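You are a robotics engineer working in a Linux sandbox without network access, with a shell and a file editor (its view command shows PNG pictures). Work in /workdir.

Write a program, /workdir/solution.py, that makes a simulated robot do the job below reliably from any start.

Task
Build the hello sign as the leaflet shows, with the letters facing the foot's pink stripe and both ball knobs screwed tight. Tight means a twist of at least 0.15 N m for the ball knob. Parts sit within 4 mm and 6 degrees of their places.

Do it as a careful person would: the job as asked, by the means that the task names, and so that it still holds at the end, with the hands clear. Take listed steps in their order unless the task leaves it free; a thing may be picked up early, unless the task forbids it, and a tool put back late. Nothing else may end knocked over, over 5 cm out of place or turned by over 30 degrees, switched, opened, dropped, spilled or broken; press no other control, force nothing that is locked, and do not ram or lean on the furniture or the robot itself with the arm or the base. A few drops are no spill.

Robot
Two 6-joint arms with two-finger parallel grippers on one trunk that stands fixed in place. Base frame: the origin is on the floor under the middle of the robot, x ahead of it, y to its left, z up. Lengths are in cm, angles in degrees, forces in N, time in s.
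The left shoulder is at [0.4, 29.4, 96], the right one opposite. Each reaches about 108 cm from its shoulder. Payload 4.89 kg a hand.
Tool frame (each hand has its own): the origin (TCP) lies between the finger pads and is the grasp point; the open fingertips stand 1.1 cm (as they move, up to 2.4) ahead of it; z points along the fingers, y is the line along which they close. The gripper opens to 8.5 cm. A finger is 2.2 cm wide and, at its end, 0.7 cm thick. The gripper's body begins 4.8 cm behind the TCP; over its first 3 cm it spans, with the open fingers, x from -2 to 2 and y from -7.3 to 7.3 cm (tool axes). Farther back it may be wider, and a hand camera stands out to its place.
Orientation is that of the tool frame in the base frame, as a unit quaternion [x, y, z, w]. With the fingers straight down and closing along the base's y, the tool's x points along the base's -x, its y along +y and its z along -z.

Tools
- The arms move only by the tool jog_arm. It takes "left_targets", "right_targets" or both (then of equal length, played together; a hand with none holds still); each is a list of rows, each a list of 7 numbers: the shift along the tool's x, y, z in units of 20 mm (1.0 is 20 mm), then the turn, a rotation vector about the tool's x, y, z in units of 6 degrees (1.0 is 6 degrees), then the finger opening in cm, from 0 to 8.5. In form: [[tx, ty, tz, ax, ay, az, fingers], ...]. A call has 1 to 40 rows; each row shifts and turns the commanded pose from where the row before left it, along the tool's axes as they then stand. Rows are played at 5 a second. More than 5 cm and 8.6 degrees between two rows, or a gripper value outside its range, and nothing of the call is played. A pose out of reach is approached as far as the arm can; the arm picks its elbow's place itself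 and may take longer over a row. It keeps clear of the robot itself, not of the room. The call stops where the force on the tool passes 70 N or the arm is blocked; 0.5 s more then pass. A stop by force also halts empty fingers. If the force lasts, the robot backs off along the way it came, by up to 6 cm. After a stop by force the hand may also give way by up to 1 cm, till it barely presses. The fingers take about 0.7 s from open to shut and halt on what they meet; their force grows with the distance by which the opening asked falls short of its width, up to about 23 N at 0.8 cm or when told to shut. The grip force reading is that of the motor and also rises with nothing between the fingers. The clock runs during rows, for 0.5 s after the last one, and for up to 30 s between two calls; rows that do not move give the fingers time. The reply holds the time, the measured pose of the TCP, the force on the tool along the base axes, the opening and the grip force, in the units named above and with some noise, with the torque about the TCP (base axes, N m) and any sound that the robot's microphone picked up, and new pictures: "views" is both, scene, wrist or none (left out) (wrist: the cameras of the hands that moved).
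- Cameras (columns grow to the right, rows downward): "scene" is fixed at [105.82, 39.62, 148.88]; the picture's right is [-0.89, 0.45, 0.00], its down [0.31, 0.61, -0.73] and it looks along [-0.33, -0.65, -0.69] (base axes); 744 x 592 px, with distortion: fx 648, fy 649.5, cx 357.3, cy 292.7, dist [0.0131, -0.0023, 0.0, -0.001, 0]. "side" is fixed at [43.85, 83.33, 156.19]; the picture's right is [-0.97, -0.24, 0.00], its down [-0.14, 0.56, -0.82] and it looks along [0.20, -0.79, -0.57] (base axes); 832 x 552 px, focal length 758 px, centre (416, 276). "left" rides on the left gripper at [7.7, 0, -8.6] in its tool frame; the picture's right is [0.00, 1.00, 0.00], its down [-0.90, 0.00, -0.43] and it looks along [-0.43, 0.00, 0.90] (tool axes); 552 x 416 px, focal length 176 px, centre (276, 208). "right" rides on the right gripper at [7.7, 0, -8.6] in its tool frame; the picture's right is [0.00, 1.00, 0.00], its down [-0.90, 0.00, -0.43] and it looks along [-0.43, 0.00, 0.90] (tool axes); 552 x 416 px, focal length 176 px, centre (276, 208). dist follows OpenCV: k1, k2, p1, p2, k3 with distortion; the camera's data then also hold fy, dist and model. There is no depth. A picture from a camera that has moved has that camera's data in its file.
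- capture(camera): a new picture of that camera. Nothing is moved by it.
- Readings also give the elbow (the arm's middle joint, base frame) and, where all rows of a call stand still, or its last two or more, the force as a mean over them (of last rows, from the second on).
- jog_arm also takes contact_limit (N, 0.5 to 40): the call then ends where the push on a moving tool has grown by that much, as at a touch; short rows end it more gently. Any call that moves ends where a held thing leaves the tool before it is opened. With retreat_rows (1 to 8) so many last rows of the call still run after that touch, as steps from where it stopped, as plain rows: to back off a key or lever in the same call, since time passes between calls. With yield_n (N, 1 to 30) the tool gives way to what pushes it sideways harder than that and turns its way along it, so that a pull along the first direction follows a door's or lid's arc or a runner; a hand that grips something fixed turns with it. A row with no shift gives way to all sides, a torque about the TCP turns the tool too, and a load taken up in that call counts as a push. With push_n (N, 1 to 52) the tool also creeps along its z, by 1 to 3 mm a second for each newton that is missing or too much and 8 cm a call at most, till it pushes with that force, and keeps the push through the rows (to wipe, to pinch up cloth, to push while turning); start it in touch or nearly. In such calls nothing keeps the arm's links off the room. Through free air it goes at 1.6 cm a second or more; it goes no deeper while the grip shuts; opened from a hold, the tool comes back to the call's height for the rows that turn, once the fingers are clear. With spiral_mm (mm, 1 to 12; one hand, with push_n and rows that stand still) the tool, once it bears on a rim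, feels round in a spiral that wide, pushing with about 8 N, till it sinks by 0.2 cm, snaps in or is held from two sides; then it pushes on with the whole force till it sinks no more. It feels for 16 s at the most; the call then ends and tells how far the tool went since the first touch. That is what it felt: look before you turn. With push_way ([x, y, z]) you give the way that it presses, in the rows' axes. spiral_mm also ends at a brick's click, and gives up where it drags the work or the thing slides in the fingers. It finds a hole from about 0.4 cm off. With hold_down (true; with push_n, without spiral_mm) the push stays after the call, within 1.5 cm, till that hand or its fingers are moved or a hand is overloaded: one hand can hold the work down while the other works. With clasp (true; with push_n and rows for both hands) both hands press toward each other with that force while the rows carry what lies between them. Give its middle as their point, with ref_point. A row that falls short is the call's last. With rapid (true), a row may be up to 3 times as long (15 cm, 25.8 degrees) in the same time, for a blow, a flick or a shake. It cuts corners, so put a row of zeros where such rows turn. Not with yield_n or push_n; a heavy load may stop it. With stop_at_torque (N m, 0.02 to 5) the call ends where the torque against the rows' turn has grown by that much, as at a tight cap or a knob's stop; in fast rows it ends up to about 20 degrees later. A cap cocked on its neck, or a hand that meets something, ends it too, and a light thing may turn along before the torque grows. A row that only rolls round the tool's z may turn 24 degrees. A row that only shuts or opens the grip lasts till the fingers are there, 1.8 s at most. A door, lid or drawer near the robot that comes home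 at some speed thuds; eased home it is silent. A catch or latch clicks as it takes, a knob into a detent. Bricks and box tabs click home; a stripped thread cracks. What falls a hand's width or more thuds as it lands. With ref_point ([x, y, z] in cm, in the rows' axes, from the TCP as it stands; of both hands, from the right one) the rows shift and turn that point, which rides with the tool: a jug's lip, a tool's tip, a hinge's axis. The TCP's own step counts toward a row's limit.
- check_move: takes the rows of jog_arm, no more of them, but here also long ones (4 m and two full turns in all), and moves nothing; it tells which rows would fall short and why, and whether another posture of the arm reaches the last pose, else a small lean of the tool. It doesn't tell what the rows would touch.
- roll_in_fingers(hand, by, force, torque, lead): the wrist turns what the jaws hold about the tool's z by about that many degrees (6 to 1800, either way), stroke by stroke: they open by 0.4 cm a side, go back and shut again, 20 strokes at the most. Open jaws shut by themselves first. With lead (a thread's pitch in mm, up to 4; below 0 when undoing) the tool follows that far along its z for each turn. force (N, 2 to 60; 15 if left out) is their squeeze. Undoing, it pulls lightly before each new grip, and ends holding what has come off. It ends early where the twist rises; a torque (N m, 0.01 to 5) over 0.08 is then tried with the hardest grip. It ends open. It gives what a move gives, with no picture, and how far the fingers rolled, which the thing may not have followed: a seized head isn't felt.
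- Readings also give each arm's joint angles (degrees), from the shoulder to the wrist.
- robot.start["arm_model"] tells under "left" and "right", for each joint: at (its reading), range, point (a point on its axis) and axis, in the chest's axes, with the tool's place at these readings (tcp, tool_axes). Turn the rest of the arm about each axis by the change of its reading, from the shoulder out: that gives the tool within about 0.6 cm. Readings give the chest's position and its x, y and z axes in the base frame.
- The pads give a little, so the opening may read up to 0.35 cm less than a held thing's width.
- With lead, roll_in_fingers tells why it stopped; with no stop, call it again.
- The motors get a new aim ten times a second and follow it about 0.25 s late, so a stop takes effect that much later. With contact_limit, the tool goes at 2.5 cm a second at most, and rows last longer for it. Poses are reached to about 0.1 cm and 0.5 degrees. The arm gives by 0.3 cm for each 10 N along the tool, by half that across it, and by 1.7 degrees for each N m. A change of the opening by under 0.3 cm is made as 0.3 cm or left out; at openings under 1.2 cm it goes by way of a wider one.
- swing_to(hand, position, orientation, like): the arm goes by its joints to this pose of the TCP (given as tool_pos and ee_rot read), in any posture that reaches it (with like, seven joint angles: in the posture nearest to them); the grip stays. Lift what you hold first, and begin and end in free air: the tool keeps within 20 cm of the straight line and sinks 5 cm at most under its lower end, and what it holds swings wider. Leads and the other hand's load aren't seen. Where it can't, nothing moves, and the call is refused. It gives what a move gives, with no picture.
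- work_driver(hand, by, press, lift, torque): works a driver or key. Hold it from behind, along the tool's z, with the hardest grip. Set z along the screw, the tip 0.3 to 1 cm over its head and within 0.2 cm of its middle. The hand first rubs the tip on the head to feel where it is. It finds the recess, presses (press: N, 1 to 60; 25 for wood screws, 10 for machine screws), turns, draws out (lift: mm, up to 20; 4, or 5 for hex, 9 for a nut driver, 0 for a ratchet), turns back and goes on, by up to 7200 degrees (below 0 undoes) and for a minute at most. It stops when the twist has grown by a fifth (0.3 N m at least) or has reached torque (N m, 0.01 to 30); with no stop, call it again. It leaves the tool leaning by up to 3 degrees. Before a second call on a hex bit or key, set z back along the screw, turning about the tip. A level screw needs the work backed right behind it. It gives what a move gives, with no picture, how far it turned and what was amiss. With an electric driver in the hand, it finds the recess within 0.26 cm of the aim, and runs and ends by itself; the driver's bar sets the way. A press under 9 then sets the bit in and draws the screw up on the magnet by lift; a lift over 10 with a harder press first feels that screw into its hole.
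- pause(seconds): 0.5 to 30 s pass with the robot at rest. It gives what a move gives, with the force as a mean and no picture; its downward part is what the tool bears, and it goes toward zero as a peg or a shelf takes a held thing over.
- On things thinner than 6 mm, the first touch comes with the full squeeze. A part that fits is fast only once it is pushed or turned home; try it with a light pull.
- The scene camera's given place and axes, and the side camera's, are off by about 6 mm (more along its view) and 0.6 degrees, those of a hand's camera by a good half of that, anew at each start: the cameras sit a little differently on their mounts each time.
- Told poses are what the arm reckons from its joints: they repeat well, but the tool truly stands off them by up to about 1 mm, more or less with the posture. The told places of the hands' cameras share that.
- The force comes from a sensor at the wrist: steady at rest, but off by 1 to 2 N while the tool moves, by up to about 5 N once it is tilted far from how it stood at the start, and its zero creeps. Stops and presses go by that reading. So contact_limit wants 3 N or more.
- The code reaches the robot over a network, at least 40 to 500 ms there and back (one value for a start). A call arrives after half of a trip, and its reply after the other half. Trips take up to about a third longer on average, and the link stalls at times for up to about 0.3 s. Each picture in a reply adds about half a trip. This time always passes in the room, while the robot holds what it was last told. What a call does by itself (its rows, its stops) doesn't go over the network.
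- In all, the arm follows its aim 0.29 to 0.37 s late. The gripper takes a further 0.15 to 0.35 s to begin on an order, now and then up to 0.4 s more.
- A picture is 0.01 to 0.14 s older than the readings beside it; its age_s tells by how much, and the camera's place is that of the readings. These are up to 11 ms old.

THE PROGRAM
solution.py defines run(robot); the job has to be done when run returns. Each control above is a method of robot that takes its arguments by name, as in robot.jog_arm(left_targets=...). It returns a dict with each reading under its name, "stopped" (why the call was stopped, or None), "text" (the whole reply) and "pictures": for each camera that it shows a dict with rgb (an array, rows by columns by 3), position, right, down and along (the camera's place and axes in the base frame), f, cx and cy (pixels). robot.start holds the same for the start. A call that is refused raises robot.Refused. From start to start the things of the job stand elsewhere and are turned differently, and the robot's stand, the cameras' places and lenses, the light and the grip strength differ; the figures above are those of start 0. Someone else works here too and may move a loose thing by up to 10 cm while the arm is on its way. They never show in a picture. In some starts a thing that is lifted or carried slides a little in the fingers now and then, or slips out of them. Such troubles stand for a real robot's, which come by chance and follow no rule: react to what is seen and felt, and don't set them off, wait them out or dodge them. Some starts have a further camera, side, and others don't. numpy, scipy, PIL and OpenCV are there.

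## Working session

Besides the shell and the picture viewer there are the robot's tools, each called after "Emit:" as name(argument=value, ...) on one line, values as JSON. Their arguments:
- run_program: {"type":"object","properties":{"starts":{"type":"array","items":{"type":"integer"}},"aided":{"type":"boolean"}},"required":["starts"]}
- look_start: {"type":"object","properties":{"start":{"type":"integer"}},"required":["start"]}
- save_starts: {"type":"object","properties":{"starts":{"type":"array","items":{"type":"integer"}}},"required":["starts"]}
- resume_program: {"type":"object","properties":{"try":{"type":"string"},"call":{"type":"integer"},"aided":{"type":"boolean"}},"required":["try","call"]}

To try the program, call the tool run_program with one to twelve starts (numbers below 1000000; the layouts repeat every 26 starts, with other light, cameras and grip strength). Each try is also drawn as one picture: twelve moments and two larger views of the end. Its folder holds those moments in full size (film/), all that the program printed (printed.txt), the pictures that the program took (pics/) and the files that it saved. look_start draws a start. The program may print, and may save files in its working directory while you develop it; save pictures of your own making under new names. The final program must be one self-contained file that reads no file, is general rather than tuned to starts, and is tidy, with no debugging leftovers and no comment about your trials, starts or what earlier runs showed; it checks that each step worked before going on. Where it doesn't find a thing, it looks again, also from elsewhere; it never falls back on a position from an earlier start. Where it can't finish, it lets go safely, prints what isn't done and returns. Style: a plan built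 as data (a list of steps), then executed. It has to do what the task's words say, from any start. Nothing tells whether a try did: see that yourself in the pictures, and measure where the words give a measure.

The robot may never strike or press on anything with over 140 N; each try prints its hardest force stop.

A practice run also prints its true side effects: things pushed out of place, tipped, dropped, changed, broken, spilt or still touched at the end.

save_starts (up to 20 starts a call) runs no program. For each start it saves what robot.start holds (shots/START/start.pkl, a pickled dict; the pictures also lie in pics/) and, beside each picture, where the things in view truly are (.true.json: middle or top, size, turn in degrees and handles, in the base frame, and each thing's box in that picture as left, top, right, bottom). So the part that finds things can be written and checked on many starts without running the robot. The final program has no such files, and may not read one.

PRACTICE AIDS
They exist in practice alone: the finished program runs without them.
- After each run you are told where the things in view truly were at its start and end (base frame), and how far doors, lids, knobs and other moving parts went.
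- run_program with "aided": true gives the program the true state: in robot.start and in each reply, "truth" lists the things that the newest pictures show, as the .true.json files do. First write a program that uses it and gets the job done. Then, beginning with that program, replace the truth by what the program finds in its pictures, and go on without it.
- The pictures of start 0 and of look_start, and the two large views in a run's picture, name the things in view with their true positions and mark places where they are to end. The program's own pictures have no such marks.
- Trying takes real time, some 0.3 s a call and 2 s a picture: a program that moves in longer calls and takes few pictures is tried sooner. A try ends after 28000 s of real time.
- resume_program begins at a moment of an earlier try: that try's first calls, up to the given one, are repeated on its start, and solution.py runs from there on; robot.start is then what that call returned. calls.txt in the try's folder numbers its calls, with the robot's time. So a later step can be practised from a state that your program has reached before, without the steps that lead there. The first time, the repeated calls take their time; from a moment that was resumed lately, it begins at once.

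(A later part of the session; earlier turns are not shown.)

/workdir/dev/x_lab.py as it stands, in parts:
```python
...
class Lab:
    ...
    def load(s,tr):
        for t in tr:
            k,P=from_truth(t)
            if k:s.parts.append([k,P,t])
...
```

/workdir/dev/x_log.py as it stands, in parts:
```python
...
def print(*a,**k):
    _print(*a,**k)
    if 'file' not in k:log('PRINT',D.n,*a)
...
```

```bash
cd /workdir; cat dev/i_build.py dev/x_log.py
```

```text
# ---------------------------------------------------------------- the plan

POST_TOP = 23.1     # above the table


@dataclass(eq=False)
class Step:
    """An action of the builder. To build a part in, it brings it from `depth` above to its `seat` in the foot's frame."""
    title: str
    action: str
    kind: Kind = None
    seat: np.ndarray = None
    depth: float = 0.0


def make_plan():
    """The leaflet's steps, with what has to be done before and after them. The foot's stripe is on its -y side."""
    ends = [("left", -1), ("right", 1)]
    tiles = zip((TILE_O, TILE_L, TILE_L, TILE_E, TILE_H), 5.9 + 3.8 * np.arange(5))
    holes = [(YELLOW_TULIP, -8, -2.1), (RED_TULIP, -8, 2.1), (PURPLE_TULIP, 8, 0)]
    return [
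        Step("find the parts", "survey"),
        Step("have the foot within reach", "set_foot"),
        Step("lay out the parts that the sign would cut off", "lay_out"),
        *[Step(f"plug in the {name} post", "build_in", POST, shift(4 * end, 0, 0.6) @ turn(Z, 90 + 90 * end), 3.4)
          for name, end in ends],
        *[Step(f"slide in the {kind.name}", "build_in", kind, shift(z=z), POST_TOP + 1.9 - z) for kind, z in tiles],
        Step("put on the top rail", "build_in", RAIL, shift(z=23.7), 2.2),
        *[Step(f"screw on the {name} knob", "build_in", KNOB, shift(4.35 * end, 0, 26.2), 1.0) for name, end in ends],
        Step("plug in the heart", "build_in", HEART, shift(z=23.2), 1.1),
        *[Step(f"plug in the {kind.name}", "build_in", kind, shift(x, y, 0.6), 3.4) for kind, x, y in holes],
        Step("draw the hand back", "withdraw")]


# ---------------------------------------------------------------- building

HOPS = [radius * turn(Z, angle)[:3, 0] for radius, angles in (
    (0, [0]), (0.2, [90, 270, 30, 210, 150, 330]), (0.4, range(0, 360, 30))) for angle in angles]
IN_HAND = (0.25, 0.04, 0.25, 0.4, 3.0, 0.4)     # how far a held part may be off, in the tool's axes
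IN_SOCKET = (0.02, 0.02, 0.002, 0.7, 0.7, 1.0)
SLIGHTLY = (0.3, 0.3, 0.002, 0.02, 0.02, 4.0)
SEATED = (0.2, 0.2, 0.4, 1.0, 1.0, 2.0)
TIGHT = 0.22        # N m


class Builder:
    """Carries out a plan with one arm; the other one waits out of the way."""

    def __init__(self, robot, plan):
        arms = [Arm(robot, side) for side in ("left", "right")]
        self.bench = Bench(find_table(first_views(robot, arms)))
        middle = self.bench.place(*WORK_MIDDLE)
        self.arm, self.other_arm = sorted(arms, key=lambda arm: np.linalg.norm(arm.linkage.base - middle))
        self.mover = Mover(self.arm, self.bench)
        self.planner, self.eyes = self.mover.planner, Eyes(self.mover)
        self.todo = list(plan)
        self.part_for = {}                      # by step
        self.handling = None                    # the part last reached for, its stance then, and the grasp
        self.mishaps = collections.Counter()    # by part and grasp

    @property
    def foot(self):
        return self.bench.of(FOOT)[0]

    @property
    def steps(self):
        """The steps still to come in which a part is built in."""
        return [step for step in self.todo if step.kind]

    def step_of(self, part):
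        return next(step for step in self.steps if self.part_for[step] is part)

    def goals(self, step, foot=None):
        """The stances in which a step's part may be let go. A tile slides down the rest of its grooves by itself."""
        foot = self.foot.pose if foot is None else foot
        return [Stance(foot @ shift(z=height) @ step.seat, step.depth - height + 1, 0.15 * height, self.foot,
                       2 if step.kind is KNOB else 65) for height in np.arange(0, max(step.depth - 3.8, 0.5))]

    def future(self, step, foot=None):
        """The obstacles as they will be at a step, leaving out the parts that are loose now."""
        foot = self.foot.pose if foot is None else foot
        built = [s.kind.boxes.at(foot @ s.seat) for s in self.steps[:self.steps.index(step)]]
        return Boxes.joined([self.bench.obstacles(self.foot, *self.bench.loose()), FOOT.boxes.at(foot), *built])

    # ---- getting ready

    def survey(self, _):
        self.bench.idle_arm = self.arm.boxes
        Mover(self.other_arm, self.bench).park()
        self.bench.idle_arm = self.other_arm.boxes
        self.eyes.survey()
        for thing in [self.foot, *self.bench.loose()]:
            if not thing.sure:
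                self.eyes.examine(thing)
        for kind in (POST, KNOB):   # of two like steps, the one farther from the arm comes first
            first = next(n for n, step in enumerate(self.todo) if step.kind is kind)
            self.todo[first:first + 2] = sorted(self.todo[first:first + 2], key=lambda step: -np.linalg.norm(
                (self.foot.pose @ step.seat)[:3, 3] - self.arm.linkage.base))
        self.share_out()

    def share_out(self):
        """Gives each step its part; of two like parts, the one that is easier to have for it."""
        for kind in PARTS:
            steps, parts = [step for step in self.steps if step.kind is kind], self.bench.of(kind)
            if len(parts) > 1:
                parts = min(itertools.permutations(parts), key=lambda order: sum(map(self.effort, order, steps)))
            self.part_for.update(zip(steps, parts))

    def effort(self, part, step):
        """The cost of building a part in from where it is, as the sign will be at a step."""
        return min((move.cost for move in self.moves(part, self.goals(step), self.future(step))), default=1000)

    def within_reach(self, step, foot):
        prices = self.planner.prices(step.kind, self.goals(step, foot), self.future(step, foot).grown(0.1))[0]
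        return np.isfinite(prices).any()

    def set_foot(self, _):
        """Leaves the foot where it is if the hand gets at all its seats there, else moves it as little as will do."""
        foot = self.foot
        hardest = sorted(self.steps, key=lambda step: self.within_reach(step, foot.pose))
        if self.within_reach(hardest[0], foot.pose):
            return
        changes = [(x, y, angle) for x in range(-4, 5) for y in range(-4, 5) for angle in (0, -10, 10, -20, 20)
                   if 0 < np.hypot(x, y) <= 4]
        poses = np.array([shift(x, y) @ foot.pose @ turn(Z, angle) for x, y, angle in changes])
        rooms = [clearance(poses[:, None] @ FOOT.boxes.frames, FOOT.boxes.halves, self.bench.blinds(foot, *without), 1) > 0.5
                 for without in ([], self.bench.loose())]
        costs = np.linalg.norm(np.array(changes) * (1, 1, 0.1), axis=1) + 3 * ~rooms[0]
        for frame in poses[rooms[1]][np.argsort(costs[rooms[1]])]:
            outward = 0.7 * unit((frame[:3, 3] - self.arm.linkage.base) * (1, 1, 0))
            if all(self.within_reach(step, pose(outward) @ frame) for step in hardest):
                return self.move_foot(frame)

    def move_foot(self, frame):
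        there = FOOT.boxes.at(frame)
        for part in self.bench.loose():
            if clearance(there.frames[None], there.halves, part.boxes, 1)[0] < 0.5:
                self.put_aside(part, [self.foot])
        self.put(self.foot, self.bring(self.foot, lambda: [Stance(frame)]))
        self.eyes.examine(self.foot)
        self.share_out()

    def lay_out(self, _):
        for step in self.steps:
            if self.effort(self.part_for[step], step) >= 1000:
                with contextlib.suppress(Blocked):
                    self.put_aside(self.part_for[step])

    # ---- moving parts

    def stopovers(self, part, keep_off=()):
        """Where a part can be left for a while: on the table, a post in a socket, a tulip in the block."""
        others = Boxes.joined([self.bench.blinds(part), *(thing.boxes.grown(5) for thing in keep_off)])
        block, holes = self.bench.of(BLOCK)[0], []
        if part.kind is POST:
            holes = [Stance(self.foot.pose @ step.seat @ half, 4.4, 1.0, self.foot)
                     for step in self.steps if step.kind is POST for half in HALF_TURN]
        if part.kind in TULIPS:
            holes = [Stance(block.pose @ shift(x, 0, 0.6), 3.6, 1.0, block) for x in BLOCK_HOLES]
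        vacant = [hole for hole in holes if others.distances(hole.pose[:3, 3] + 10 * Z).min() > 1]
        return self.bench.stopovers(part.kind, others, self.arm.linkage.base) + vacant

    def moves(self, part, goals, now, then=None, keep_off=()):
        moves = self.planner.moves(part.kind, self.bench.stance(part), goals, lambda: self.stopovers(part, keep_off), now, then)
        return sorted(moves, key=lambda move: move.cost + 2 * self.mishaps[part, move.grasp])

    def put_aside(self, part, keep_off=()):
        """Sets a part down on a free place, from which it can be taken when its step comes."""
        step = self.step_of(part)
        later = [self.part_for[s] for s in self.steps[self.steps.index(step) + 1:]]
        then = Boxes.joined([self.future(step), *(thing.boxes for thing in later if thing not in keep_off)])
        self.put(part, self.pick_up(part, lambda: self.goals(step), then, keep_off))

    def bring(self, part, goals):
        """Brings a part above one of its goals, setting it down and taking it anew where one grasp will not do."""
        for _ in range(5):
            move = self.pick_up(part, goals)
            if move.last:
                return move
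            self.put(part, move)
        raise Trouble(f"the {part.kind.name} does not come to lie so that it can be built in")

    def pick_up(self, part, goals, then=None, keep_off=()):
        """Takes a part and carries it above the place where it is to go next."""
        for _ in range(8):
            for thing in self.bench.things:
                if not thing.sure and thing.kind in (FOOT, *PARTS):
                    self.eyes.examine(thing)
            moves = self.moves(part, goals(), self.bench.obstacles(part), then, keep_off)
            if not moves:
                self.clear_way(part, goals(), then, keep_off)
                continue
            move = next((move for move in moves[:8] if self.reach_for(part, move)), None)
            if move is None:
                raise Blocked(f"there is no free way to the {part.kind.name}")
            planned, believed = inverse(part.pose) @ move.source, part.pose
            if self.check_bench(part) and apart(part.pose, believed)[0] < 0.7:
                self.carry(part, move, part.pose @ planned)
                return move
        raise Trouble(f"the {part.kind.name} cannot be taken")

    def reach_for(self, part, move):
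        grasps = part.kind.grasps
        self.arm.grip(min(grasps.widths[move.grasp] + PLAY + move.wider, WIDEST))
        return self.mover.travel(move.source @ grasps.tools[move.grasp] @ shift(z=-RUN_IN))

    def check_bench(self, part):
        """A last look before a grasp corrects the part's pose. Tells whether things are still where they were."""
        view = self.eyes.capture()
        if self.eyes.refit(part, [view], SLIGHTLY) is False:
            part.sure, self.eyes.views = False, [view]
        return part.sure

    def carry(self, part, move, source):
        stance = self.bench.stance(part)
        self.eyes.views, self.handling = [], (part, stance, move.grasp)
        self.mover.take(part, move, source)
        self.mover.lift(stance.rise)
        if not self.mover.travel(self.mover.tool_for(shift(z=move.stance.rise) @ move.target)):
            raise Trouble(f"there is no free way for the {part.kind.name}")

    def clear_way(self, part, goals, then, keep_off):
        """Puts aside one of the fewest neighbours that keep the hand from a part."""
        others = [thing for thing in self.bench.loose() if thing is not part and thing not in keep_off]
        near = sorted(others, key=lambda thing: thing.boxes.distances(part.boxes.frames[:, :3, 3]).min())[:5]
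        for blockers in itertools.chain(*(itertools.combinations(near, count) for count in (1, 2, 3, 5))):
            if self.moves(part, goals, self.bench.obstacles(part, *blockers), then, keep_off):
                with contextlib.suppress(Blocked):
                    return self.put_aside(blockers[0], [*keep_off, part])
        raise Blocked(f"the hand cannot get at the {part.kind.name}")

    def put(self, part, move):
        """Lets the held part down, onto the table or into its host, and lets go of it."""
        host, depth = move.stance.host, move.stance.rise - 1
        if host is None:
            self.mover.set_down(move.target)
            part.sure = part.kind is not KNOB and part.kind not in TULIPS   # these roll
        else:
            target = inverse(host.pose) @ move.target
            self.enter(part, host, shift(z=depth) @ target, min(0.55 * depth, 0.8))
            if part.kind is KNOB:
                self.screw()
            elif self.mover.lower(shift(z=-0.1) @ host.pose @ target, 0.5, 6) > 0.4:
                raise Trouble(f"the {part.kind.name} does not go home")
            part.pose = host.pose @ target
            self.mover.release()
        self.handling = None

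    # ---- building parts in

    def build_in(self, step):
        """Brings a step's part into its seat, unless it has dropped into that, and sees that it sits there."""
        part = self.part_for[step]
        if not self.sits(part, step):
            self.put(part, self.bring(part, lambda: self.goals(step)))
            if not self.sits(part, step):
                raise Trouble(f"the {part.kind.name} is not seen in its place")
        part.seated = part.sure = True

    def sits(self, part, step):
        """Whether a part that was let go in its seat, or right above that, is seen in it."""
        seat = self.foot.pose @ step.seat
        if np.linalg.norm((seat - part.pose)[:2, 3]) > 1 or differ(part.kind, part.pose, seat):
            return False
        part.pose = min(seat @ part.kind.alike, key=lambda like: apart(like, part.pose)[1])
        part.sure = self.eyes.confirm(part, SEATED) and apart(part.pose, seat)[0] < 0.6
        return part.sure

    def post_tops(self):
        """The foot's frame, shifted and turned as the tops of the posts have it."""
        tops = np.array([(inverse(self.foot.pose) @ post.pose @ (0, 0, 22.5, 1))[:2] for post in self.bench.of(POST)])
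        left, right = tops[tops[:, 0].argsort()]
        return self.foot.pose @ shift(*tops.mean(0)) @ turn(Z, heading(right - left))

    def sight(self, part, host, on_posts):
        """Sees how the part sits in the fingers, and how that stands which is to take it."""
        views = [self.eyes.capture(), self.eyes.capture("scene")]
        self.eyes.views, tool = [], self.arm.tool
        part.pose = tool @ self.mover.hold
        self.eyes.refit(part, views, IN_HAND, tool, (10, 6, 4, 2.5, 2))
        self.mover.hold = inverse(tool) @ part.pose
        if self.eyes.refit(host, views, SLIGHTLY) is False:
            host.sure = False
            raise Trouble(f"the {host.kind.name} is not where it was")
        for post in self.bench.of(POST) if on_posts else ():
            self.eyes.refit(post, views, IN_SOCKET, post.pose @ shift(z=1.7))

    def enter(self, part, host, mouth, probe):
        """Brings the part `probe` deep into the mouth of its seat: by sight, and where that is not enough by feel."""
        on_posts = mouth[2, 3] > POST_TOP
        for hops in (HOPS[:3], HOPS):
            self.sight(part, host, on_posts)
            frame = self.post_tops() if on_posts else host.pose
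            for hop in hops:
                aim = frame @ pose(hop) @ mouth
                self.arm.settle(self.mover.tool_for(shift(z=0.4) @ aim))
                short = self.mover.lower(shift(z=-probe) @ aim, 0.15, 3)
                if short < 0.55 * probe:
                    self.mover.hold = self.mover.hold @ inverse(aim) @ host.pose @ mouth
                    return
                self.mover.lift(probe - short + 0.5)
        raise Trouble(f"the {part.kind.name} does not find its way in")

    def screw(self):
        """Turns the knob that has caught its stud till it is tight."""
        for _ in range(6):
            stopped = self.arm.call("roll_in_fingers", hand=self.arm.side, by=720, force=15, lead=1.0, torque=TIGHT)
            if "torque asked for" in stopped:
                return
        self.mover.release()
        raise Trouble("the knob does not come tight")

    def withdraw(self, _=None):
        self.mover.park()

    # ---- when things go wrong

    def do(self, step, attempts=6):
        """Does a step; after trouble it frees the hand and tries again."""
        for attempt in range(1, attempts + 1):
            try:
                self.free_hand()
                return getattr(self, step.action)(step)
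            except Trouble as trouble:
                print(f"Trouble while trying to {step.title}: {trouble}.")
                if attempt == attempts:
                    raise

    def free_hand(self):
        """Draws back from a part that was being handled; if that is still held, sets it down on a free place."""
        if self.handling is None:
            return
        (part, origin, grasp), mover = self.handling, self.mover
        self.mishaps[part, grasp] += 1
        self.eyes.views, part.sure = [], False
        if mover.part:
            part.pose = self.arm.tool @ mover.hold
        if not mover.holding:
            mover.part = self.handling = None
            self.arm.grip(max(self.arm.opening, self.arm.gap + PLAY / 2))
            self.arm.line(self.arm.tool @ shift(z=-RUN_IN), contact_limit=15)
            return
        mover.lift(self.bench.stance(part).rise)
        stances, wanted = self.stopovers(part), np.arange(len(part.kind.grasps.widths)) == grasp
        moves = []
        if stances:
            costs, poses, _ = self.planner.prices(part.kind, stances, self.bench.obstacles(part), wanted)
            moves = [Move(costs[n, grasp], grasp, None, 0, stances[n], poses[n, grasp], False)
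                     for n in np.argsort(costs[:, grasp])[:4] if np.isfinite(costs[n, grasp])]
        for move in [*moves, Move(0, grasp, None, 0, origin, origin.pose, False)]:
            if mover.travel(mover.tool_for(shift(z=move.stance.rise) @ move.target)):
                return self.put(part, move)
        raise Trouble(f"there is no place for the {part.kind.name}")

    def give_up(self):
        """Sets down what is held, as far as that can be done, and draws the hand back."""
        for action in (self.free_hand, self.free_hand, self.withdraw):
            with contextlib.suppress(Trouble):
                action()


def run(robot):
    builder = Builder(robot, make_plan())
    try:
        while builder.todo:
            builder.do(builder.todo[0])
            builder.todo.pop(0)
    except Trouble:
        builder.give_up()
        print("Not done:", "; ".join(step.title for step in builder.todo))


# ---------------------------------------------------------------- dev only
import pickle, time, traceback, types
np.set_printoptions(precision=2,suppress=True,linewidth=200)
NAMES={'foot':'sign foot','post':'grooved post','rail':'top rail','knob':'ball knob','heart':'heart topper','tulip block':'tulip block','tile holder':'tile holder'}
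D=types.SimpleNamespace(truth=[],n=0,b=None,f=open('log.txt','w'),caps=open('caps.pkl','wb'),t=0)
def log(*a):print(*a,file=D.f,flush=True)
def who(k=3,n=5):return '<'.join(f.name for f in traceback.extract_stack()[-k:-k-n:-1] if not f.name.startswith(('<','w_')))
def terr(th):
    k=th.kind;n=NAMES.get(k.name,'letter tile' if 'letter' in k.name else 'wooden tulip' if 'tulip' in k.name else None)
    c=[t for t in D.truth if t['name']==n]
    if not c or th.pose is None:return ''
    cs=k.boxes.corners();mid=carry(th.pose,[(cs.min(0)+cs.max(0))/2 if k is not KNOB else (0,0,-.275)])[0]
    t=min(c,key=lambda t:np.linalg.norm(t['centre']-mid));tilt=np.degrees(np.arccos(np.clip(th.pose[2,2],-1,1)))
    return f"err {mid-t['centre']} yaw {(heading(th.pose[:3,0])-t['yaw']+180)%360-180:.0f} tilt {tilt:.0f}/{t['tilt']}"
class Logged:
    def __init__(s,robot):s._r=robot;s.start=robot.start;s.Refused=robot.Refused
    def __getattr__(s,name):
        def w_call(**kw):
            r=getattr(s._r,name)(**kw);D.n+=1;D.t=r.get('t',D.t)
            h='left' if 'left_targets' in kw else 'right' if 'right_targets' in kw else D.b.arm.side
            if name=='capture':
                if 'truth' in r:D.truth=list({(t['name'],tuple(t['centre'])):t for t in (D.truth if D.last=='capture' else [])+r['truth']}.values())
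                D.pic=r['pictures'][kw['camera']];log(' ',D.n,'capture',kw['camera'],who(3,4))
            else:log(' ',D.n,name,who(5),len(kw.get(h+'_targets',[])),{k:v for k,v in kw.items() if 'targets' not in k and k!='views'} or '',D.t,r.get(h+'_tool_pos'),r.get(h+'_contact_force'),r.get(h+'_finger_gap'),r.get('stopped') or '',*[l for l in r['text'].split('\n') if 'sound' in l or (name=='roll_in_fingers' and 'roll' in l)])
            D.last=name;D.text=r['text']
            return r
        return w_call
def wrap(cls,name):
    def deco(f):
        old=getattr(cls,name);setattr(cls,name,lambda *a,**k:f(old,*a,**k))
    return deco
@wrap(Builder,'__init__')
def w_init(old,b,*a):D.b=b;D.last='';old(b,*a)
@wrap(Eyes,'capture')
def w_cap(old,e,name=None):
    v=old(e,name);m=e.mover
    pickle.dump(dict(n=D.n,cam=name or e.arm.side,pic=D.pic,boxes=(v.robot_boxes.frames,v.robot_boxes.halves),error=v.camera.error,hue=v.table_hue,table=e.bench.table.pose,
        things=[(t.kind.name,t.pose,t.seated) for t in e.bench.things],truth=D.truth,tool=e.arm.tool,gap=e.arm.gap,joints=e.arm.joints,held=m.part and (e.bench.things.index(m.part),m.hold),who=who(3,4)),D.caps);D.caps.flush()
    return v
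_find=find
def find(kind,views,table,blinds,*a,**k):
    t,lead=_find(kind,views,table,blinds,*a,**k)
    log('FIND',D.n,kind.name,len(views),'lead %.0f'%lead,*(['like %.0f %.2f'%likeness(t,views,blinds),t.middle,terr(t)] if t else ['NONE']))
    return t,lead
@wrap(Eyes,'refit')
def w_refit(old,e,t,views,spread,*a):
    p=t.pose;before=terr(t);r=old(e,t,views,spread,*a)
    log('REFIT',D.n,who(3,2),t.kind.name,r,'like %.0f %.2f'%likeness(t,views,e.bench.blinds(t)),'moved %.2f %.1f'%apart(p,t.pose),'|',before,'->',terr(t));return r
@wrap(Eyes,'survey')
def w_survey(old,e):
    old(e);log('TABLE',e.bench.table.pose[:3,3],heading(e.bench.table.pose[:3,0]),[c.error*[1,1,1,57,57,57] for c in e.cameras.values()])
@wrap(Builder,'carry')
def w_carry(old,b,part,m,src):
    g=part.kind.grasps;sl=lambda P:round(np.degrees(np.arccos(min(1,-(P@g.tools[m.grasp])[2,2]))))
    log('CARRY',D.n,part.kind.name,'last' if m.last else 'host' if m.stance.host else 'table','cost %.1f'%m.cost,'g',m.grasp,g.widths[m.grasp],'slants',sl(m.source),sl(m.target),'wider',m.wider,'to',m.target[:3,3]);old(b,part,m,src)
@wrap(Builder,'do')
def w_do(old,b,step):
    log('STEP',D.n,step.title,'t',D.t,'cpu %.0f'%time.process_time());old(b,step)
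    log('DONE',D.n,*[l for l in D.text.split('\n') if 'hardest' in l])
    pickle.dump(dict(table=b.bench.table.pose,things=[(t.kind.name,t.pose,t.sure,t.seated) for t in b.bench.things],errors={k:c.error for k,c in b.eyes.cameras.items()},idle=(b.bench.idle_arm.frames,b.bench.idle_arm.halves),
        todo=[(s.title,b.bench.things.index(b.part_for[s]) if s in b.part_for else None) for s in b.todo[1:]],side=b.arm.side),open(f'state{D.n}.pkl','wb'))
_print=print
def print(*a,**k):
    _print(*a,**k)
    if 'file' not in k:log('PRINT',D.n,*a)
_run=run
def run(robot):
    pickle.dump(dict(robot.start),open('start.pkl','wb'))
    _run(Logged(robot));log('END',D.n,D.t,'cpu %.0f'%time.process_time())
```

View /workdir/start0/pics/000_scene.png

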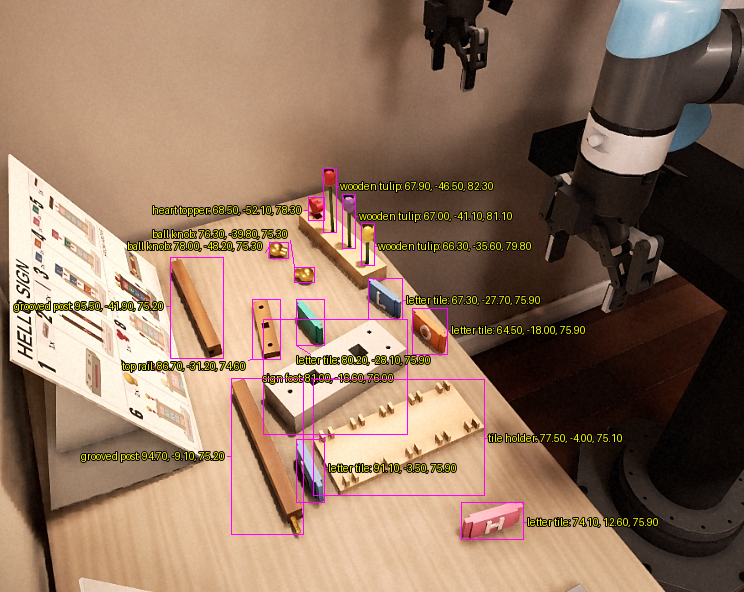

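```bash
cd /workdir; cat t12.py t9.py t30.py sh.py; grep -v '^  ' runs/032_start3/log.txt | cut -c1-200 | head -120
```

```text
exec(open('lib.py').read())
def rectv(v,P,o,ex,ey,xr,yr,ppc,step=5,gamma=.5):
    xs=np.arange(*xr,1/ppc);ys=np.arange(*yr,1/ppc)
    pts=np.array(o,float)+xs[None,:,None]*np.array(ex,float)+ys[:,None,None]*np.array(ey,float)
    px,_,ins=v.project(carry(P,pts));im=np.uint8(255*(v.colours(px)/255).clip(0,1)**gamma)*ins[...,None]
    im=np.ascontiguousarray(im.astype(np.uint8));ov=im.copy()
    for x in np.arange(np.ceil(xr[0]/step)*step,xr[1],step):
        c=int(round((x-xr[0])*ppc));cv2.line(ov,(c,0),(c,9999),(0,255,255),1);cv2.putText(im,'%g'%x,(c+1,10),0,.35,(255,255,0),1)
    for y in np.arange(np.ceil(yr[0]/step)*step,yr[1],step):
        c=int(round((y-yr[0])*ppc));cv2.line(ov,(0,c),(9999,c),(0,255,255),1);cv2.putText(im,'%g'%y,(1,c-1),0,.35,(255,255,0),1)
    return cv2.addWeighted(im,.8,ov,.2,0)
def calibrated(n):
    V,cams,tr,st=data_views(f'010_start{n}');A,E=pickle.load(open(f'v/cal{n}.pkl','rb'))
    for c,e in zip(cams,E):c.error=e
    return V,A[0][1],A,tr
if __name__=='__main__':
    ims=[]
    for n in (26,27,28,31):
        V,T,A,tr=calibrated(n)
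        for k in (1,4):ims.append(rectv(V[k],T,(0,0,-74),X,Y,(-60,0),(-14,14),9))
    sh.save('a',sh.grid(ims,2))
exec(open('lib.py').read())
out={}
for n in map(int,sys.argv[1:]):
    V,cams,tr,st=data_views(f'010_start{n}');t0=time.time()
    T=find_table(start_views(st));p0=T.pose.copy()
    top=carry(T.pose,grid(np.arange(2.,38),np.arange(2.,80)))
    for v in V:v.balance(top,NOTHING)
    T.pose=to_table_end(T.pose,np.arange(-14,8,.5),V)
    Lf=find_leaflet(V,T.pose)
    F=find(FOOT,V,T.pose,Lf.boxes)[0]
    A=[T,Lf,F];bl=lambda t:Boxes.joined([a.boxes for a in A[1:] if a is not t])
    fit(A,V,bl,ON_TABLE,(8,6,4,3,2,2),cameras=cams)
    l=inverse(T.pose)@Lf.pose;E=[]
    print(n,'tab',T.pose[:2,3],'leaf',l[:2,3],round(heading(l[:,0]),1),np.array([likeness(a,V,bl(a))[1] for a in A]),round(time.time()-t0,1))
    for k in (RED_TULIP,PURPLE_TULIP,YELLOW_TULIP,HEART,BLOCK,HOLDER,TILE_H,TILE_E,TILE_L,TILE_L,TILE_O,POST,POST,RAIL,KNOB,KNOB):
        t0=time.time();th,lead=find(k,V,T.pose,bl(None))
        if th is None:print('   NONE',k.name);continue
        A.append(th);e=error(th,tr)
        if e:E.append(e[0])
        if len(sys.argv)<4 or e and (np.abs(e[0]).max()>.3 or e[1]>8):print('   ',k.name,e and e[0],e and round(e[1]),'like %.2f lead %.0f t %.1f'%(likeness(th,V,bl(th))[1],lead,time.time()-t0))
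    print('   median',np.median(E,0),'mad',np.median(np.abs(E-np.median(E,0)),0))
    out[n]=([(a.kind.name,a.pose) for a in A],[c.error for c in cams])
for n in out:pickle.dump(out[n],open(f"v/cal{n}.pkl","wb"))
sh.save('a',sh.grid([draw(v,A,bl,1.6)[:480] for v in (V[1],V[4],V[5],V[9])],2))
exec(open('lib.py').read())
C=caps(32);last=C[-1];cams={k:Camera((1,)*6,[c for c in C if c['cam']==k][-1]['error']) for k in('right','scene')}
V=[view_of(c,cams) for c in C if c['n']<=90]
def best(p,n):
    p=np.array(p);vs=[v for v in V if v.shows(p[None],NOTHING)[0]];return sorted(vs,key=lambda v:v.project(p[None])[1][0]/v.focal[0])[:n]
ims=[]
for p,r in (((89,-7.3,75.2),4),((84.5,-38.4,75.9),5),((74.8,6.2,75.9),5),((98.9,-11.7,75.9),5)):
    ims+=[crop(v,p,r,230)[0] for v in best(p,7)]
sh.save('a',sh.grid(ims,7))
import pickle,cv2,numpy as np,sys
def load(run): return pickle.load(open(f'/workdir/runs/{run}/shots.pkl','rb'))
def grid(ims,n):
    h=max(i.shape[0] for i in ims);w=max(i.shape[1] for i in ims)
    ims=[cv2.copyMakeBorder(i,0,h-i.shape[0],0,w-i.shape[1],0) for i in ims]
    while len(ims)%n: ims.append(ims[0]*0)
    return np.vstack([np.hstack(ims[i:i+n]) for i in range(0,len(ims),n)])
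def up(im,f): return cv2.resize(im,None,fx=f,fy=f,interpolation=cv2.INTER_CUBIC)
def save(name,im): cv2.imwrite('/workdir/v/'+name+'.png',im[:,:,::-1])
from scipy.spatial.transform import Rotation as Ro
def toolT(s,h):
    return None
def rect(pic,o,ex,ey,xr,yr,ppc=30,gridstep=1,gamma=.6):
    xs=np.arange(xr[0],xr[1],1/ppc);ys=np.arange(yr[0],yr[1],1/ppc)
    P=np.array(o,float)+xs[None,:,None]*np.array(ex,float)+ys[:,None,None]*np.array(ey,float)
    d=P-pic['position'];z=d@pic['along']
    u=d@pic['right']/z*pic['f']+pic['cx']-.5;v=d@pic['down']/z*pic.get('fy',pic['f'])+pic['cy']-.5
    im=cv2.remap(pic['rgb'],u.astype('f'),v.astype('f'),cv2.INTER_CUBIC)
    im=(255*(im/255.)**gamma).astype(np.uint8)
    if gridstep:
        ov=im.copy()
        for x in np.arange(np.ceil(xr[0]),xr[1],gridstep):
            c=int(round((x-xr[0])*ppc));cv2.line(ov,(c,0),(c,im.shape[0]),(0,255,255) if x else (0,255,0),1)
        for y in np.arange(np.ceil(yr[0]),yr[1],gridstep):
            c=int(round((y-yr[0])*ppc));cv2.line(ov,(0,c),(im.shape[1],c),(0,255,255) if y else (0,255,0),1)
        im=cv2.addWeighted(im,.7,ov,.3,0)
        for x in np.arange(np.ceil(xr[0]),xr[1],gridstep): cv2.putText(im,'%g'%x,(int((x-xr[0])*ppc)+1,10),0,.35,(0,0,255),1)
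        for y in np.arange(np.ceil(yr[0]),yr[1],gridstep): cv2.putText(im,'%g'%y,(1,int((y-yr[0])*ppc)-1),0,.35,(0,0,255),1)
    return im
STEP 0 find the parts t 0 cpu 1
FIND 32 foot 12 lead 32 like 1761 0.38 [ 74.67 -33.87  76.  ] err [-0.13 -0.17 -0.  ] yaw 180 tilt 0/0
FIND 32 red tulip 12 lead 6 like 231 0.38 [ 64.24 -53.11  88.78] err [ 0.14 -0.01 -0.02] yaw 161 tilt 0/1
FIND 32 purple tulip 12 lead -17 like 266 0.29 [ 63.96 -47.75  86.28] err [ 0.06 -0.05 -0.07] yaw 159 tilt 0/1
FIND 32 yellow tulip 12 lead 19 like 275 0.41 [ 64.04 -42.1   83.78] err [ 0.04 -0.1  -0.02] yaw 168 tilt 0/0
FIND 32 tulip block 12 lead 191 like 831 0.59 [ 64.01 -50.57  75.58] err [ 0.01 -0.07 -0.02] yaw -180 tilt 0/0
FIND 32 tile holder 12 lead 193 like 1507 0.49 [72.54 -9.39 74.49] 
FIND 32 heart 12 lead 25 like 59 0.75 [ 64.05 -58.81  78.88] err [ 0.05 -0.11  0.03] yaw -178 tilt 0/0
FIND 32 letter H 12 lead 22 like 423 0.66 [ 77.32 -17.15  75.89] err [ 0.02 -0.05 -0.01] yaw 1 tilt 0/0
FIND 32 letter E 12 lead 7 like 394 0.61 [ 66.05 -23.24  75.88] err [ 0.05 -0.04 -0.02] yaw 1 tilt 0/0
FIND 32 letter L 12 lead 0 like 258 0.68 [ 99.03 -11.82  75.89] err [ 0.13 -0.12 -0.01] yaw -0 tilt 0/0
FIND 32 letter O 12 lead 19 like 295 0.44 [ 84.77 -38.5   75.88] err [ 0.27 -0.1  -0.02] yaw -179 tilt 0/0
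FIND 32 letter L 12 lead 2 like 267 0.61 [ 97.88 -11.48  76.72] err [-1.02  0.22  0.82] yaw 2 tilt 4/0
FIND 32 post 12 lead 6 like 735 0.72 [ 90.81 -50.2   75.18] err [ 0.1  -0.1  -0.02] yaw -180 tilt 90/90
FIND 32 post 12 lead 6 like 983 0.63 [ 89.6  -19.77  75.19] err [ 0.06 -0.07 -0.01] yaw 0 tilt 90/90
FIND 32 rail 12 lead 65 like 132 0.90 [ 91.17 -48.15  75.28] err [33.57 -6.75  0.68] yaw -8 tilt 90/0
FIND 32 knob 12 lead 14 like 121 0.76 [ 60.45 -24.71  75.33] err [ 0.23 -0.16 -0.04] yaw -2 tilt 75/75
FIND 32 knob 12 lead 10 like 62 0.74 [ 72.56 -53.22  75.33] err [ 0.04 -0.08 -0.04] yaw 1 tilt 75/75
TABLE [ 55.5  -68.51  73.95] 0.006427988439792345 [array([0.08, 0.31, 0.3 , 0.19, 0.29, 0.17]), array([ 0.05, -0.92, -0.17, -0.29,  0.02,  0.47])]
FIND 34 red tulip 13 lead 48 like 195 0.59 [ 64.25 -53.09  88.78] err [ 0.15  0.01 -0.02] yaw 156 tilt 0/1
FIND 37 purple tulip 14 lead 32 like 271 0.50 [ 63.94 -47.88  86.28] err [ 0.04 -0.18 -0.07] yaw 155 tilt 0/1
FIND 40 letter E 15 lead 4 like 500 0.67 [ 66.03 -23.21  75.88] err [ 0.03 -0.01 -0.02] yaw 0 tilt 0/0
FIND 43 letter E 16 lead 12 like 647 0.67 [ 66.04 -23.21  75.88] err [ 0.04 -0.01 -0.02] yaw 0 tilt 0/0
FIND 46 letter E 17 lead 12 like 725 0.70 [ 66.04 -23.19  75.88] err [ 0.04  0.01 -0.02] yaw 0 tilt 0/0
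FIND 49 letter E 18 lead 11 like 795 0.72 [ 66.05 -23.19  75.88] err [ 0.05  0.01 -0.02] yaw 1 tilt 0/0
FIND 52 letter L 19 lead 1 like 155 0.88 [ 99.01 -11.77  75.89] err [ 0.11 -0.07 -0.01] yaw -179 tilt 180/0
FIND 55 letter L 20 lead 2 like 207 0.88 [ 98.96 -11.78  75.89] err [ 0.06 -0.08 -0.01] yaw 180 tilt 180/0
FIND 59 letter L 21 lead 1 like 210 0.87 [ 98.75 -11.82  75.89] err [-0.15 -0.12 -0.01] yaw -0 tilt 180/0
FIND 62 letter L 22 lead 1 like 237 0.90 [ 98.77 -11.83  75.89] err [-0.13 -0.13 -0.01] yaw -0 tilt 180/0
FIND 65 letter L 23 lead 10 like 363 0.74 [74.76  6.36 75.88] err [-0.04  0.16 -0.02] yaw -180 tilt 0/0
FIND 68 letter L 24 lead 10 like 473 0.68 [74.75  6.33 75.88] err [-0.05  0.13 -0.02] yaw -179 tilt 0/0
FIND 71 letter L 25 lead 1 like 583 0.69 [74.84  6.14 75.88] err [ 0.04 -0.06 -0.02] yaw 180 tilt 180/0
FIND 74 letter L 26 lead 0 like 676 0.66 [74.76  6.32 75.89] err [-0.04  0.12 -0.01] yaw 180 tilt 0/0
FIND 77 post 27 lead 23 like 624 0.92 [ 90.79 -50.21  75.18] err [ 0.08 -0.11 -0.02] yaw 0 tilt 90/90
FIND 80 post 28 lead 3 like 1741 0.65 [ 89.67 -19.74  75.18] err [ 0.12 -0.04 -0.02] yaw 0 tilt 90/90
FIND 82 post 29 lead 22 like 1470 0.62 [ 89.67 -19.75  75.18] err [ 0.01 -2.25 -0.02] yaw -180 tilt 90/90
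FIND 85 knob 30 lead 74 like 314 0.80 [ 60.33 -24.63  75.32] err [ 0.11 -0.08 -0.05] yaw -0 tilt 75/75
FIND 89 knob 31 lead 40 like 174 0.70 [ 72.54 -53.2   75.33] err [ 0.01 -0.07 -0.04] yaw 2 tilt 75/75
DONE 89
STEP 89 have the foot within reach t 270.4 cpu 86
DONE 89
STEP 89 lay out the parts that the sign would cut off t 270.4 cpu 86
REFIT 93 check_bench letter L True like 119 0.66 moved 0.12 0.9 | err [-0.13 -0.13 -0.01] yaw -0 tilt 180/0 -> err [-0.02 -0.1  -0.01] yaw -1 tilt 180/0
CARRY 93 letter L table cost 20.7 g 78 7.4 slants 45 45 wider 0.0 to [63.49  5.49 74.58]
DONE 103
STEP 103 plug in the right post t 313.5 cpu 95
REFIT 108 check_bench post True like 56 0.54 moved 0.16 0.8 | err [ 0.08 -0.11 -0.02] yaw 0 tilt 90/90 -> err [ 0.07 -0.1  -0.02] yaw -0 tilt 90/90
CARRY 108 post table cost 20.5 g 70 2.0 slants 0 0 wider 0.0 to [ 75.5  -64.9   75.15]
REFIT 121 check_bench post True like 69 0.80 moved 0.17 0.1 | err [-0.02 -0.   -0.04] yaw 0 tilt 90/90 -> err [-0.04 -0.17 -0.04] yaw -0 tilt 90/90
CARRY 121 post host cost 10.7 g 74 2.0 slants 30 60 wider 0.0 to [ 74.02 -37.62  74.6 ]
REFIT 129 sight post True like 188 0.77 moved 0.17 0.5 | err [ 0.04 -0.03 -0.05] yaw 0 tilt 0/0 -> err [-0.05 -0.03  0.11] yaw 0 tilt 0/0
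REFIT 129 sight foot True like 381 0.64 moved 0.02 0.2 | err [ 0.04 -0.01 -0.  ] yaw -180 tilt 0/0 -> err [ 0.05  0.   -0.  ] yaw -180 tilt 0/0
REFIT 141 check_bench post True like 64 0.40 moved 0.04 0.2 | err [ 0.04 -0.01 -0.05] yaw 0 tilt 0/0 -> err [ 0.02 -0.04 -0.05] yaw 0 tilt 0/0
CARRY 141 post last cost 0.0 g 219 2.4 slants 0 0 wider 0.0 to [ 75.65 -29.78  74.6 ]
REFIT 149 sight post True like 107 0.70 moved 0.20 0.2 | err [0.02 0.05 0.02] yaw 0 tilt 0/0 -> err [ 0.03 -0.16  0.02] yaw 0 tilt 0/0
REFIT 149 sight foot True like 397 0.50 moved 0.01 0.2 | err [ 0.05  0.   -0.  ] yaw -180 tilt 0/0 -> err [ 0.04 -0.   -0.  ] yaw -180 tilt 0/0
REFIT 161 confirm post True like 119 0.72 moved 0.19 0.4 | err [ 0.06  0.01 -0.05] yaw 0 tilt 0/0 -> err [ 0.09  0.21 -0.05] yaw 1 tilt 0/0
DONE 161
STEP 161 plug in the left post t 432.4 cpu 98
REFIT 165 check_bench post True like 70 0.88 moved 0.09 0.0 | err [ 0.01 -2.25 -0.02] yaw -180 tilt 90/90 -> err [-0.05 -2.32 -0.02] yaw -180 tilt 90/90
CARRY 165 post last cost 2.5 g 76 2.0 slants 45 45 wider 0.0 to [ 74.02 -37.62  74.6 ]
REFIT 177 sight post False like 185 0.09 moved 0.00 0.0 | err [-1.33  0.47  1.97] yaw -178 tilt 1/173 -> err [-1.33  0.47  1.97] yaw -178 tilt 1/173
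REFIT 177 sight foot True like 408 0.55 moved 0.03 0.0 | err [ 0.04 -0.   -0.  ] yaw -180 tilt 0/0 -> err [ 0.02  0.01 -0.  ] yaw -180 tilt 0/0
REFIT 188 confirm post False like 143 -0.04 moved 0.00 0.0 | err [-1.59 -7.8  -0.05] yaw -180 tilt 0/0 -> err [-1.59 -7.8  -0.05] yaw -180 tilt 0/0
REFIT 191 confirm post False like 236 -0.03 moved 0.00 0.0 | err [-1.59 -7.8  -0.05] yaw -180 tilt 0/0 -> err [-1.59 -7.8  -0.05] yaw -180 tilt 0/0
REFIT 194 confirm post False like 359 0.01 moved 0.00 0.0 | err [-1.59 -7.8  -0.05] yaw -180 tilt 0/0 -> err [-1.59 -7.8  -0.05] yaw -180 tilt 0/0
PRINT 194 Trouble while trying to plug in the left post: the post is not seen in its place.
REFIT 196 confirm post False like 62 0.01 moved 0.00 0.0 | err [-1.59 -7.8  -0.05] yaw -180 tilt 0/0 -> err [-1.59 -7.8  -0.05] yaw -180 tilt 0/0
REFIT 200 confirm post False like 140 -0.01 moved 0.00 0.0 | err [-1.59 -7.8  -0.05] yaw -180 tilt 0/0 -> err [-1.59 -7.8  -0.05] yaw -180 tilt 0/0
REFIT 203 confirm post False like 296 0.01 moved 0.00 0.0 | err [-1.59 -7.8  -0.05] yaw -180 tilt 0/0 -> err [-1.59 -7.8  -0.05] yaw -180 tilt 0/0
FIND 207 post 4 lead 9 like 304 0.60 [ 66.98 -44.21  78.22] err [ 0.08 -0.33 -0.36] yaw -174 tilt 89/89
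FIND 210 post 5 lead 9 like 383 0.56 [ 67.   -44.21  78.22] err [ 0.09 -0.33 -0.36] yaw -174 tilt 89/89
FIND 213 post 6 lead 9 like 425 0.55 [ 67.01 -44.21  78.22] err [ 0.1  -0.33 -0.36] yaw -174 tilt 89/89
FIND 217 post 7 lead 8 like 467 0.55 [ 67.03 -44.21  78.22] err [ 0.13 -0.33 -0.36] yaw -174 tilt 89/89
REFIT 222 check_bench post True like 39 0.37 moved 0.01 0.0 | err [ 0.13 -0.33 -0.36] yaw -174 tilt 89/89 -> err [ 0.12 -0.33 -0.36] yaw -174 tilt 89/89
CARRY 222 post host cost 12.2 g 26 2.0 slants 44 45 wider 0.2 to [ 74.01 -37.6   74.6 ]
REFIT 233 sight post True like 117 0.54 moved 0.47 2.5 | err [ 0.07 -0.    0.11] yaw -91 tilt 0/3 -> err [-0.14  0.07  0.43] yaw -91 tilt 3/3
REFIT 233 sight foot True like 438 0.45 moved 0.04 0.1 | err [ 0.02  0.01 -0.  ] yaw -180 tilt 0/0 -> err [ 0.06  0.01 -0.  ] yaw -180 tilt 0/0
REFIT 249 sight post True like 114 0.52 moved 0.19 0.8 | err [-0.08  0.04  0.45] yaw -90 tilt 1/1 -> err [-0.1   0.05  0.43] yaw -90 tilt 1/1
REFIT 249 sight foot True like 431 0.45 moved 0.01 0.1 | err [ 0.06  0.01 -0.  ] yaw -180 tilt 0/0 -> err [ 0.06  0.   -0.  ] yaw -180 tilt 0/0
PRINT 328 Trouble while trying to plug in the left post: the post does not find its way in.
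REFIT 332 sight post True like 116 0.48 moved 0.12 0.6 | err [-0.21  0.08  0.4 ] yaw -90 tilt 0/1 -> err [-0.19  0.08  0.36] yaw -90 tilt 1/1
REFIT 332 sight foot True like 435 0.38 moved 0.01 0.0 | err [ 0.06  0.   -0.  ] yaw -180 tilt 0/0 -> err [ 0.07  0.   -0.  ] yaw -180 tilt 0/0
REFIT 346 sight post True like 117 0.47 moved 0.06 0.2 | err [-0.17  0.05  0.41] yaw -90 tilt 0/0 -> err [-0.17  0.07  0.41] yaw -90 tilt 0/0
REFIT 346 sight foot True like 430 0.46 moved 0.02 0.1 | err [ 0.07  0.   -0.  ] yaw -180 tilt 0/0 -> err [ 0.07  0.02 -0.  ] yaw -180 tilt 0/0
PRINT 431 Trouble while trying to plug in the left post: the post does not find its way in.
REFIT 435 sight post True like 118 0.51 moved 0.06 0.3 | err [-0.14  0.09  0.36] yaw -90 tilt 0/1 -> err [-0.09  0.09  0.41] yaw -90 tilt 1/1
REFIT 435 sight foot True like 436 0.38 moved 0.03 0.1 | err [ 0.07  0.02 -0.  ] yaw -180 tilt 0/0 -> err [ 0.08 -0.   -0.  ] yaw -180 tilt 0/0
REFIT 449 sight post True like 115 0.44 moved 0.07 0.3 | err [-0.14  0.06  0.35] yaw -90 tilt 0/0 -> err [-0.16  0.06  0.35] yaw -90 tilt 0/0
REFIT 449 sight foot True like 428 0.38 moved 0.01 0.0 | err [ 0.08 -0.   -0.  ] yaw -180 tilt 0/0 -> err [ 0.08 -0.01 -0.  ] yaw -180 tilt 0/0
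PRINT 534 Trouble while trying to plug in the left post: the post does not find its way in.
REFIT 538 sight post True like 119 0.50 moved 0.07 0.4 | err [-0.14  0.04  0.39] yaw -90 tilt 0/0 -> err [-0.13  0.04  0.41] yaw -90 tilt 0/0
REFIT 538 sight foot True like 435 0.41 moved 0.03 0.1 | err [ 0.08 -0.01 -0.  ] yaw -180 tilt 0/0 -> err [ 0.05  0.01 -0.  ] yaw -180 tilt 0/0
REFIT 555 sight post True like 119 0.48 moved 0.05 0.1 | err [-0.17  0.07  0.42] yaw -90 tilt 0/0 -> err [-0.18  0.07  0.44] yaw -90 tilt 0/0
REFIT 555 sight foot True like 427 0.44 moved 0.01 0.0 | err [ 0.05  0.01 -0.  ] yaw -180 tilt 0/0 -> err [ 0.04  0.02 -0.  ] yaw -180 tilt 0/0
PRINT 638 Trouble while trying to plug in the left post: the post does not find its way in.
REFIT 642 sight post True like 120 0.47 moved 0.12 0.7 | err [-0.22  0.09  0.46] yaw -90 tilt 0/0 -> err [-0.19  0.09  0.45] yaw -90 tilt 0/0
REFIT 642 sight foot True like 434 0.38 moved 0.01 0.0 | err [ 0.04  0.02 -0.  ] yaw -180 tilt 0/0 -> err [ 0.05  0.02 -0.  ] yaw -180 tilt 0/0
REFIT 655 sight post True like 119 0.45 moved 0.04 0.3 | err [-0.16  0.06  0.45] yaw -90 tilt 0/0 -> err [-0.15  0.06  0.46] yaw -90 tilt 0/0
REFIT 655 sight foot True like 430 0.39 moved 0.01 0.0 | err [ 0.05  0.02 -0.  ] yaw -180 tilt 0/0 -> err [ 0.04  0.01 -0.  ] yaw -180 tilt 0/0
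PRINT 735 Trouble while trying to plug in the left post: the post does not find its way in.
REFIT 739 sight post True like 119 0.48 moved 0.14 1.0 | err [-0.26  0.13  0.35] yaw -90 tilt 0/1 -> err [-0.19  0.12  0.37] yaw -90 tilt 1/1
REFIT 739 sight foot True like 434 0.45 moved 0.01 0.0 | err [ 0.04  0.01 -0.  ] yaw -180 tilt 0/0 -> err [ 0.05  0.   -0.  ] yaw -180 tilt 0/0
REFIT 755 sight post True like 119 0.50 moved 0.07 0.3 | err [-0.12  0.14  0.46] yaw -90 tilt 0/0 -> err [-0.13  0.15  0.45] yaw -90 tilt 0/0
REFIT 755 sight foot True like 426 0.52 moved 0.06 0.1 | err [ 0.05  0.   -0.  ] yaw -180 tilt 0/0 -> err [ 0.11  0.   -0.  ] yaw -180 tilt 0/0
REFIT 838 sight post True like 120 0.49 moved 0.11 0.4 | err [-0.14  0.13  0.42] yaw -90 tilt 0/1 -> err [-0.14  0.12  0.46] yaw -90 tilt 1/1
REFIT 838 sight foot True like 429 0.44 moved 0.06 0.1 | err [ 0.11  0.   -0.  ] yaw -180 tilt 0/0 -> err [ 0.05  0.01 -0.  ] yaw -180 tilt 0/0
REFIT 855 sight post True like 120 0.48 moved 0.04 0.3 | err [-0.18  0.05  0.41] yaw -90 tilt 0/0 -> err [-0.14  0.04  0.44] yaw -90 tilt 0/0
REFIT 855 sight foot True like 421 0.50 moved 0.05 0.1 | err [ 0.05  0.01 -0.  ] yaw -180 tilt 0/0 -> err [ 0.08 -0.02 -0.  ] yaw -180 tilt 0/0
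PRINT 951 Not done: plug in the left post; slide in the letter O; slide in the letter L; slide in the letter L; slide in the letter E; slide in the letter H; put on the top rail; screw on the right kn
END 951 1355.4 cpu 113
```

```bash
cd /workdir; python3 t30.py; cat shots/0/pics/000_scene.true.json | python3 -c "
import json,sys
d=json.load(sys.stdin)
print(type(d)); 
for t in (d if isinstance(d,list) else d.get('things',d)): print(t)
" | cut -c1-260 | head -20
```

```text
<class 'dict'>
{'name': 'sign foot', 'centre': [81.0, -16.6, 76.0], 'size': [20.0, 8.0, 4.0], 'yaw': 12.0, 'tilt': 0, 'foot_top_z': [74.0, 78.0], 'box': [263, 319, 407, 434]}
{'name': 'grooved post', 'centre': [94.7, -9.1, 75.2], 'size': [2.0, 2.4, 24.7], 'yaw': 179.0, 'tilt': 90, 'foot_top_z': [74.0, 76.4], 'box': [231, 378, 303, 534]}
{'name': 'grooved post', 'centre': [95.5, -41.9, 75.2], 'size': [2.0, 2.4, 24.7], 'yaw': 0.0, 'tilt': 90, 'foot_top_z': [74.0, 76.4], 'box': [170, 257, 223, 358]}
{'name': 'letter tile', 'centre': [64.5, -18.0, 75.9], 'size': [7.4, 1.4, 3.8], 'yaw': 99.0, 'tilt': 0, 'foot_top_z': [74.0, 77.8], 'box': [412, 308, 447, 354]}
{'name': 'letter tile', 'centre': [67.3, -27.7, 75.9], 'size': [7.4, 1.4, 3.8], 'yaw': 105.0, 'tilt': 0, 'foot_top_z': [74.0, 77.8], 'box': [368, 278, 402, 319]}
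{'name': 'letter tile', 'centre': [91.1, -3.5, 75.9], 'size': [7.4, 1.4, 3.8], 'yaw': 89.0, 'tilt': 0, 'foot_top_z': [74.0, 77.8], 'box': [296, 439, 324, 502]}
{'name': 'letter tile', 'centre': [80.2, -28.1, 75.9], 'size': [7.4, 1.4, 3.8], 'yaw': -84.0, 'tilt': 0, 'foot_top_z': [74.0, 77.8], 'box': [296, 299, 324, 345]}
{'name': 'letter tile', 'centre': [74.1, 12.6, 75.9], 'size': [7.4, 1.4, 3.8], 'yaw': 170.0, 'tilt': 0, 'foot_top_z': [74.0, 77.8], 'box': [461, 502, 523, 539]}
{'name': 'top rail', 'centre': [86.7, -31.2, 74.6], 'size': [12.0, 2.6, 1.2], 'yaw': 79.0, 'tilt': 0, 'foot_top_z': [74.0, 75.2], 'box': [252, 299, 280, 359]}
{'name': 'heart topper', 'centre': [68.5, -52.1, 78.3], 'size': [3.6, 1.4, 4.5], 'yaw': -82.0, 'tilt': 0, 'foot_top_z': [76.1, 80.6], 'box': [308, 197, 324, 220]}
{'name': 'wooden tulip', 'centre': [67.9, -46.5, 82.3], 'size': [2.4, 2.4, 15.4], 'yaw': -82.0, 'tilt': 1, 'foot_top_z': [74.6, 90.0], 'box': [323, 168, 336, 232]}
{'name': 'wooden tulip', 'centre': [66.3, -35.6, 79.8], 'size': [2.4, 2.4, 10.4], 'yaw': -82.0, 'tilt': 0, 'foot_top_z': [74.6, 85.0], 'box': [361, 223, 374, 265]}
{'name': 'wooden tulip', 'centre': [67.0, -41.1, 81.1], 'size': [2.4, 2.4, 12.9], 'yaw': -82.0, 'tilt': 1, 'foot_top_z': [74.6, 87.5], 'box': [342, 194, 355, 248]}
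{'name': 'ball knob', 'centre': [78.0, -48.2, 75.3], 'size': [2.7, 2.7, 3.2], 'yaw': 141.0, 'tilt': 75, 'foot_top_z': [73.6, 77.0], 'box': [269, 242, 288, 258]}
{'name': 'ball knob', 'centre': [76.3, -39.8, 75.3], 'size': [2.7, 2.7, 3.2], 'yaw': -51.0, 'tilt': 75, 'foot_top_z': [73.6, 77.0], 'box': [294, 267, 314, 282]}
{'name': 'tile holder', 'centre': [77.5, -4.0, 75.1], 'size': [8.8, 22.0, 2.3], 'yaw': -90.0, 'tilt': 0, 'foot_top_z': [74.0, 76.3], 'box': [313, 379, 484, 495]}
```

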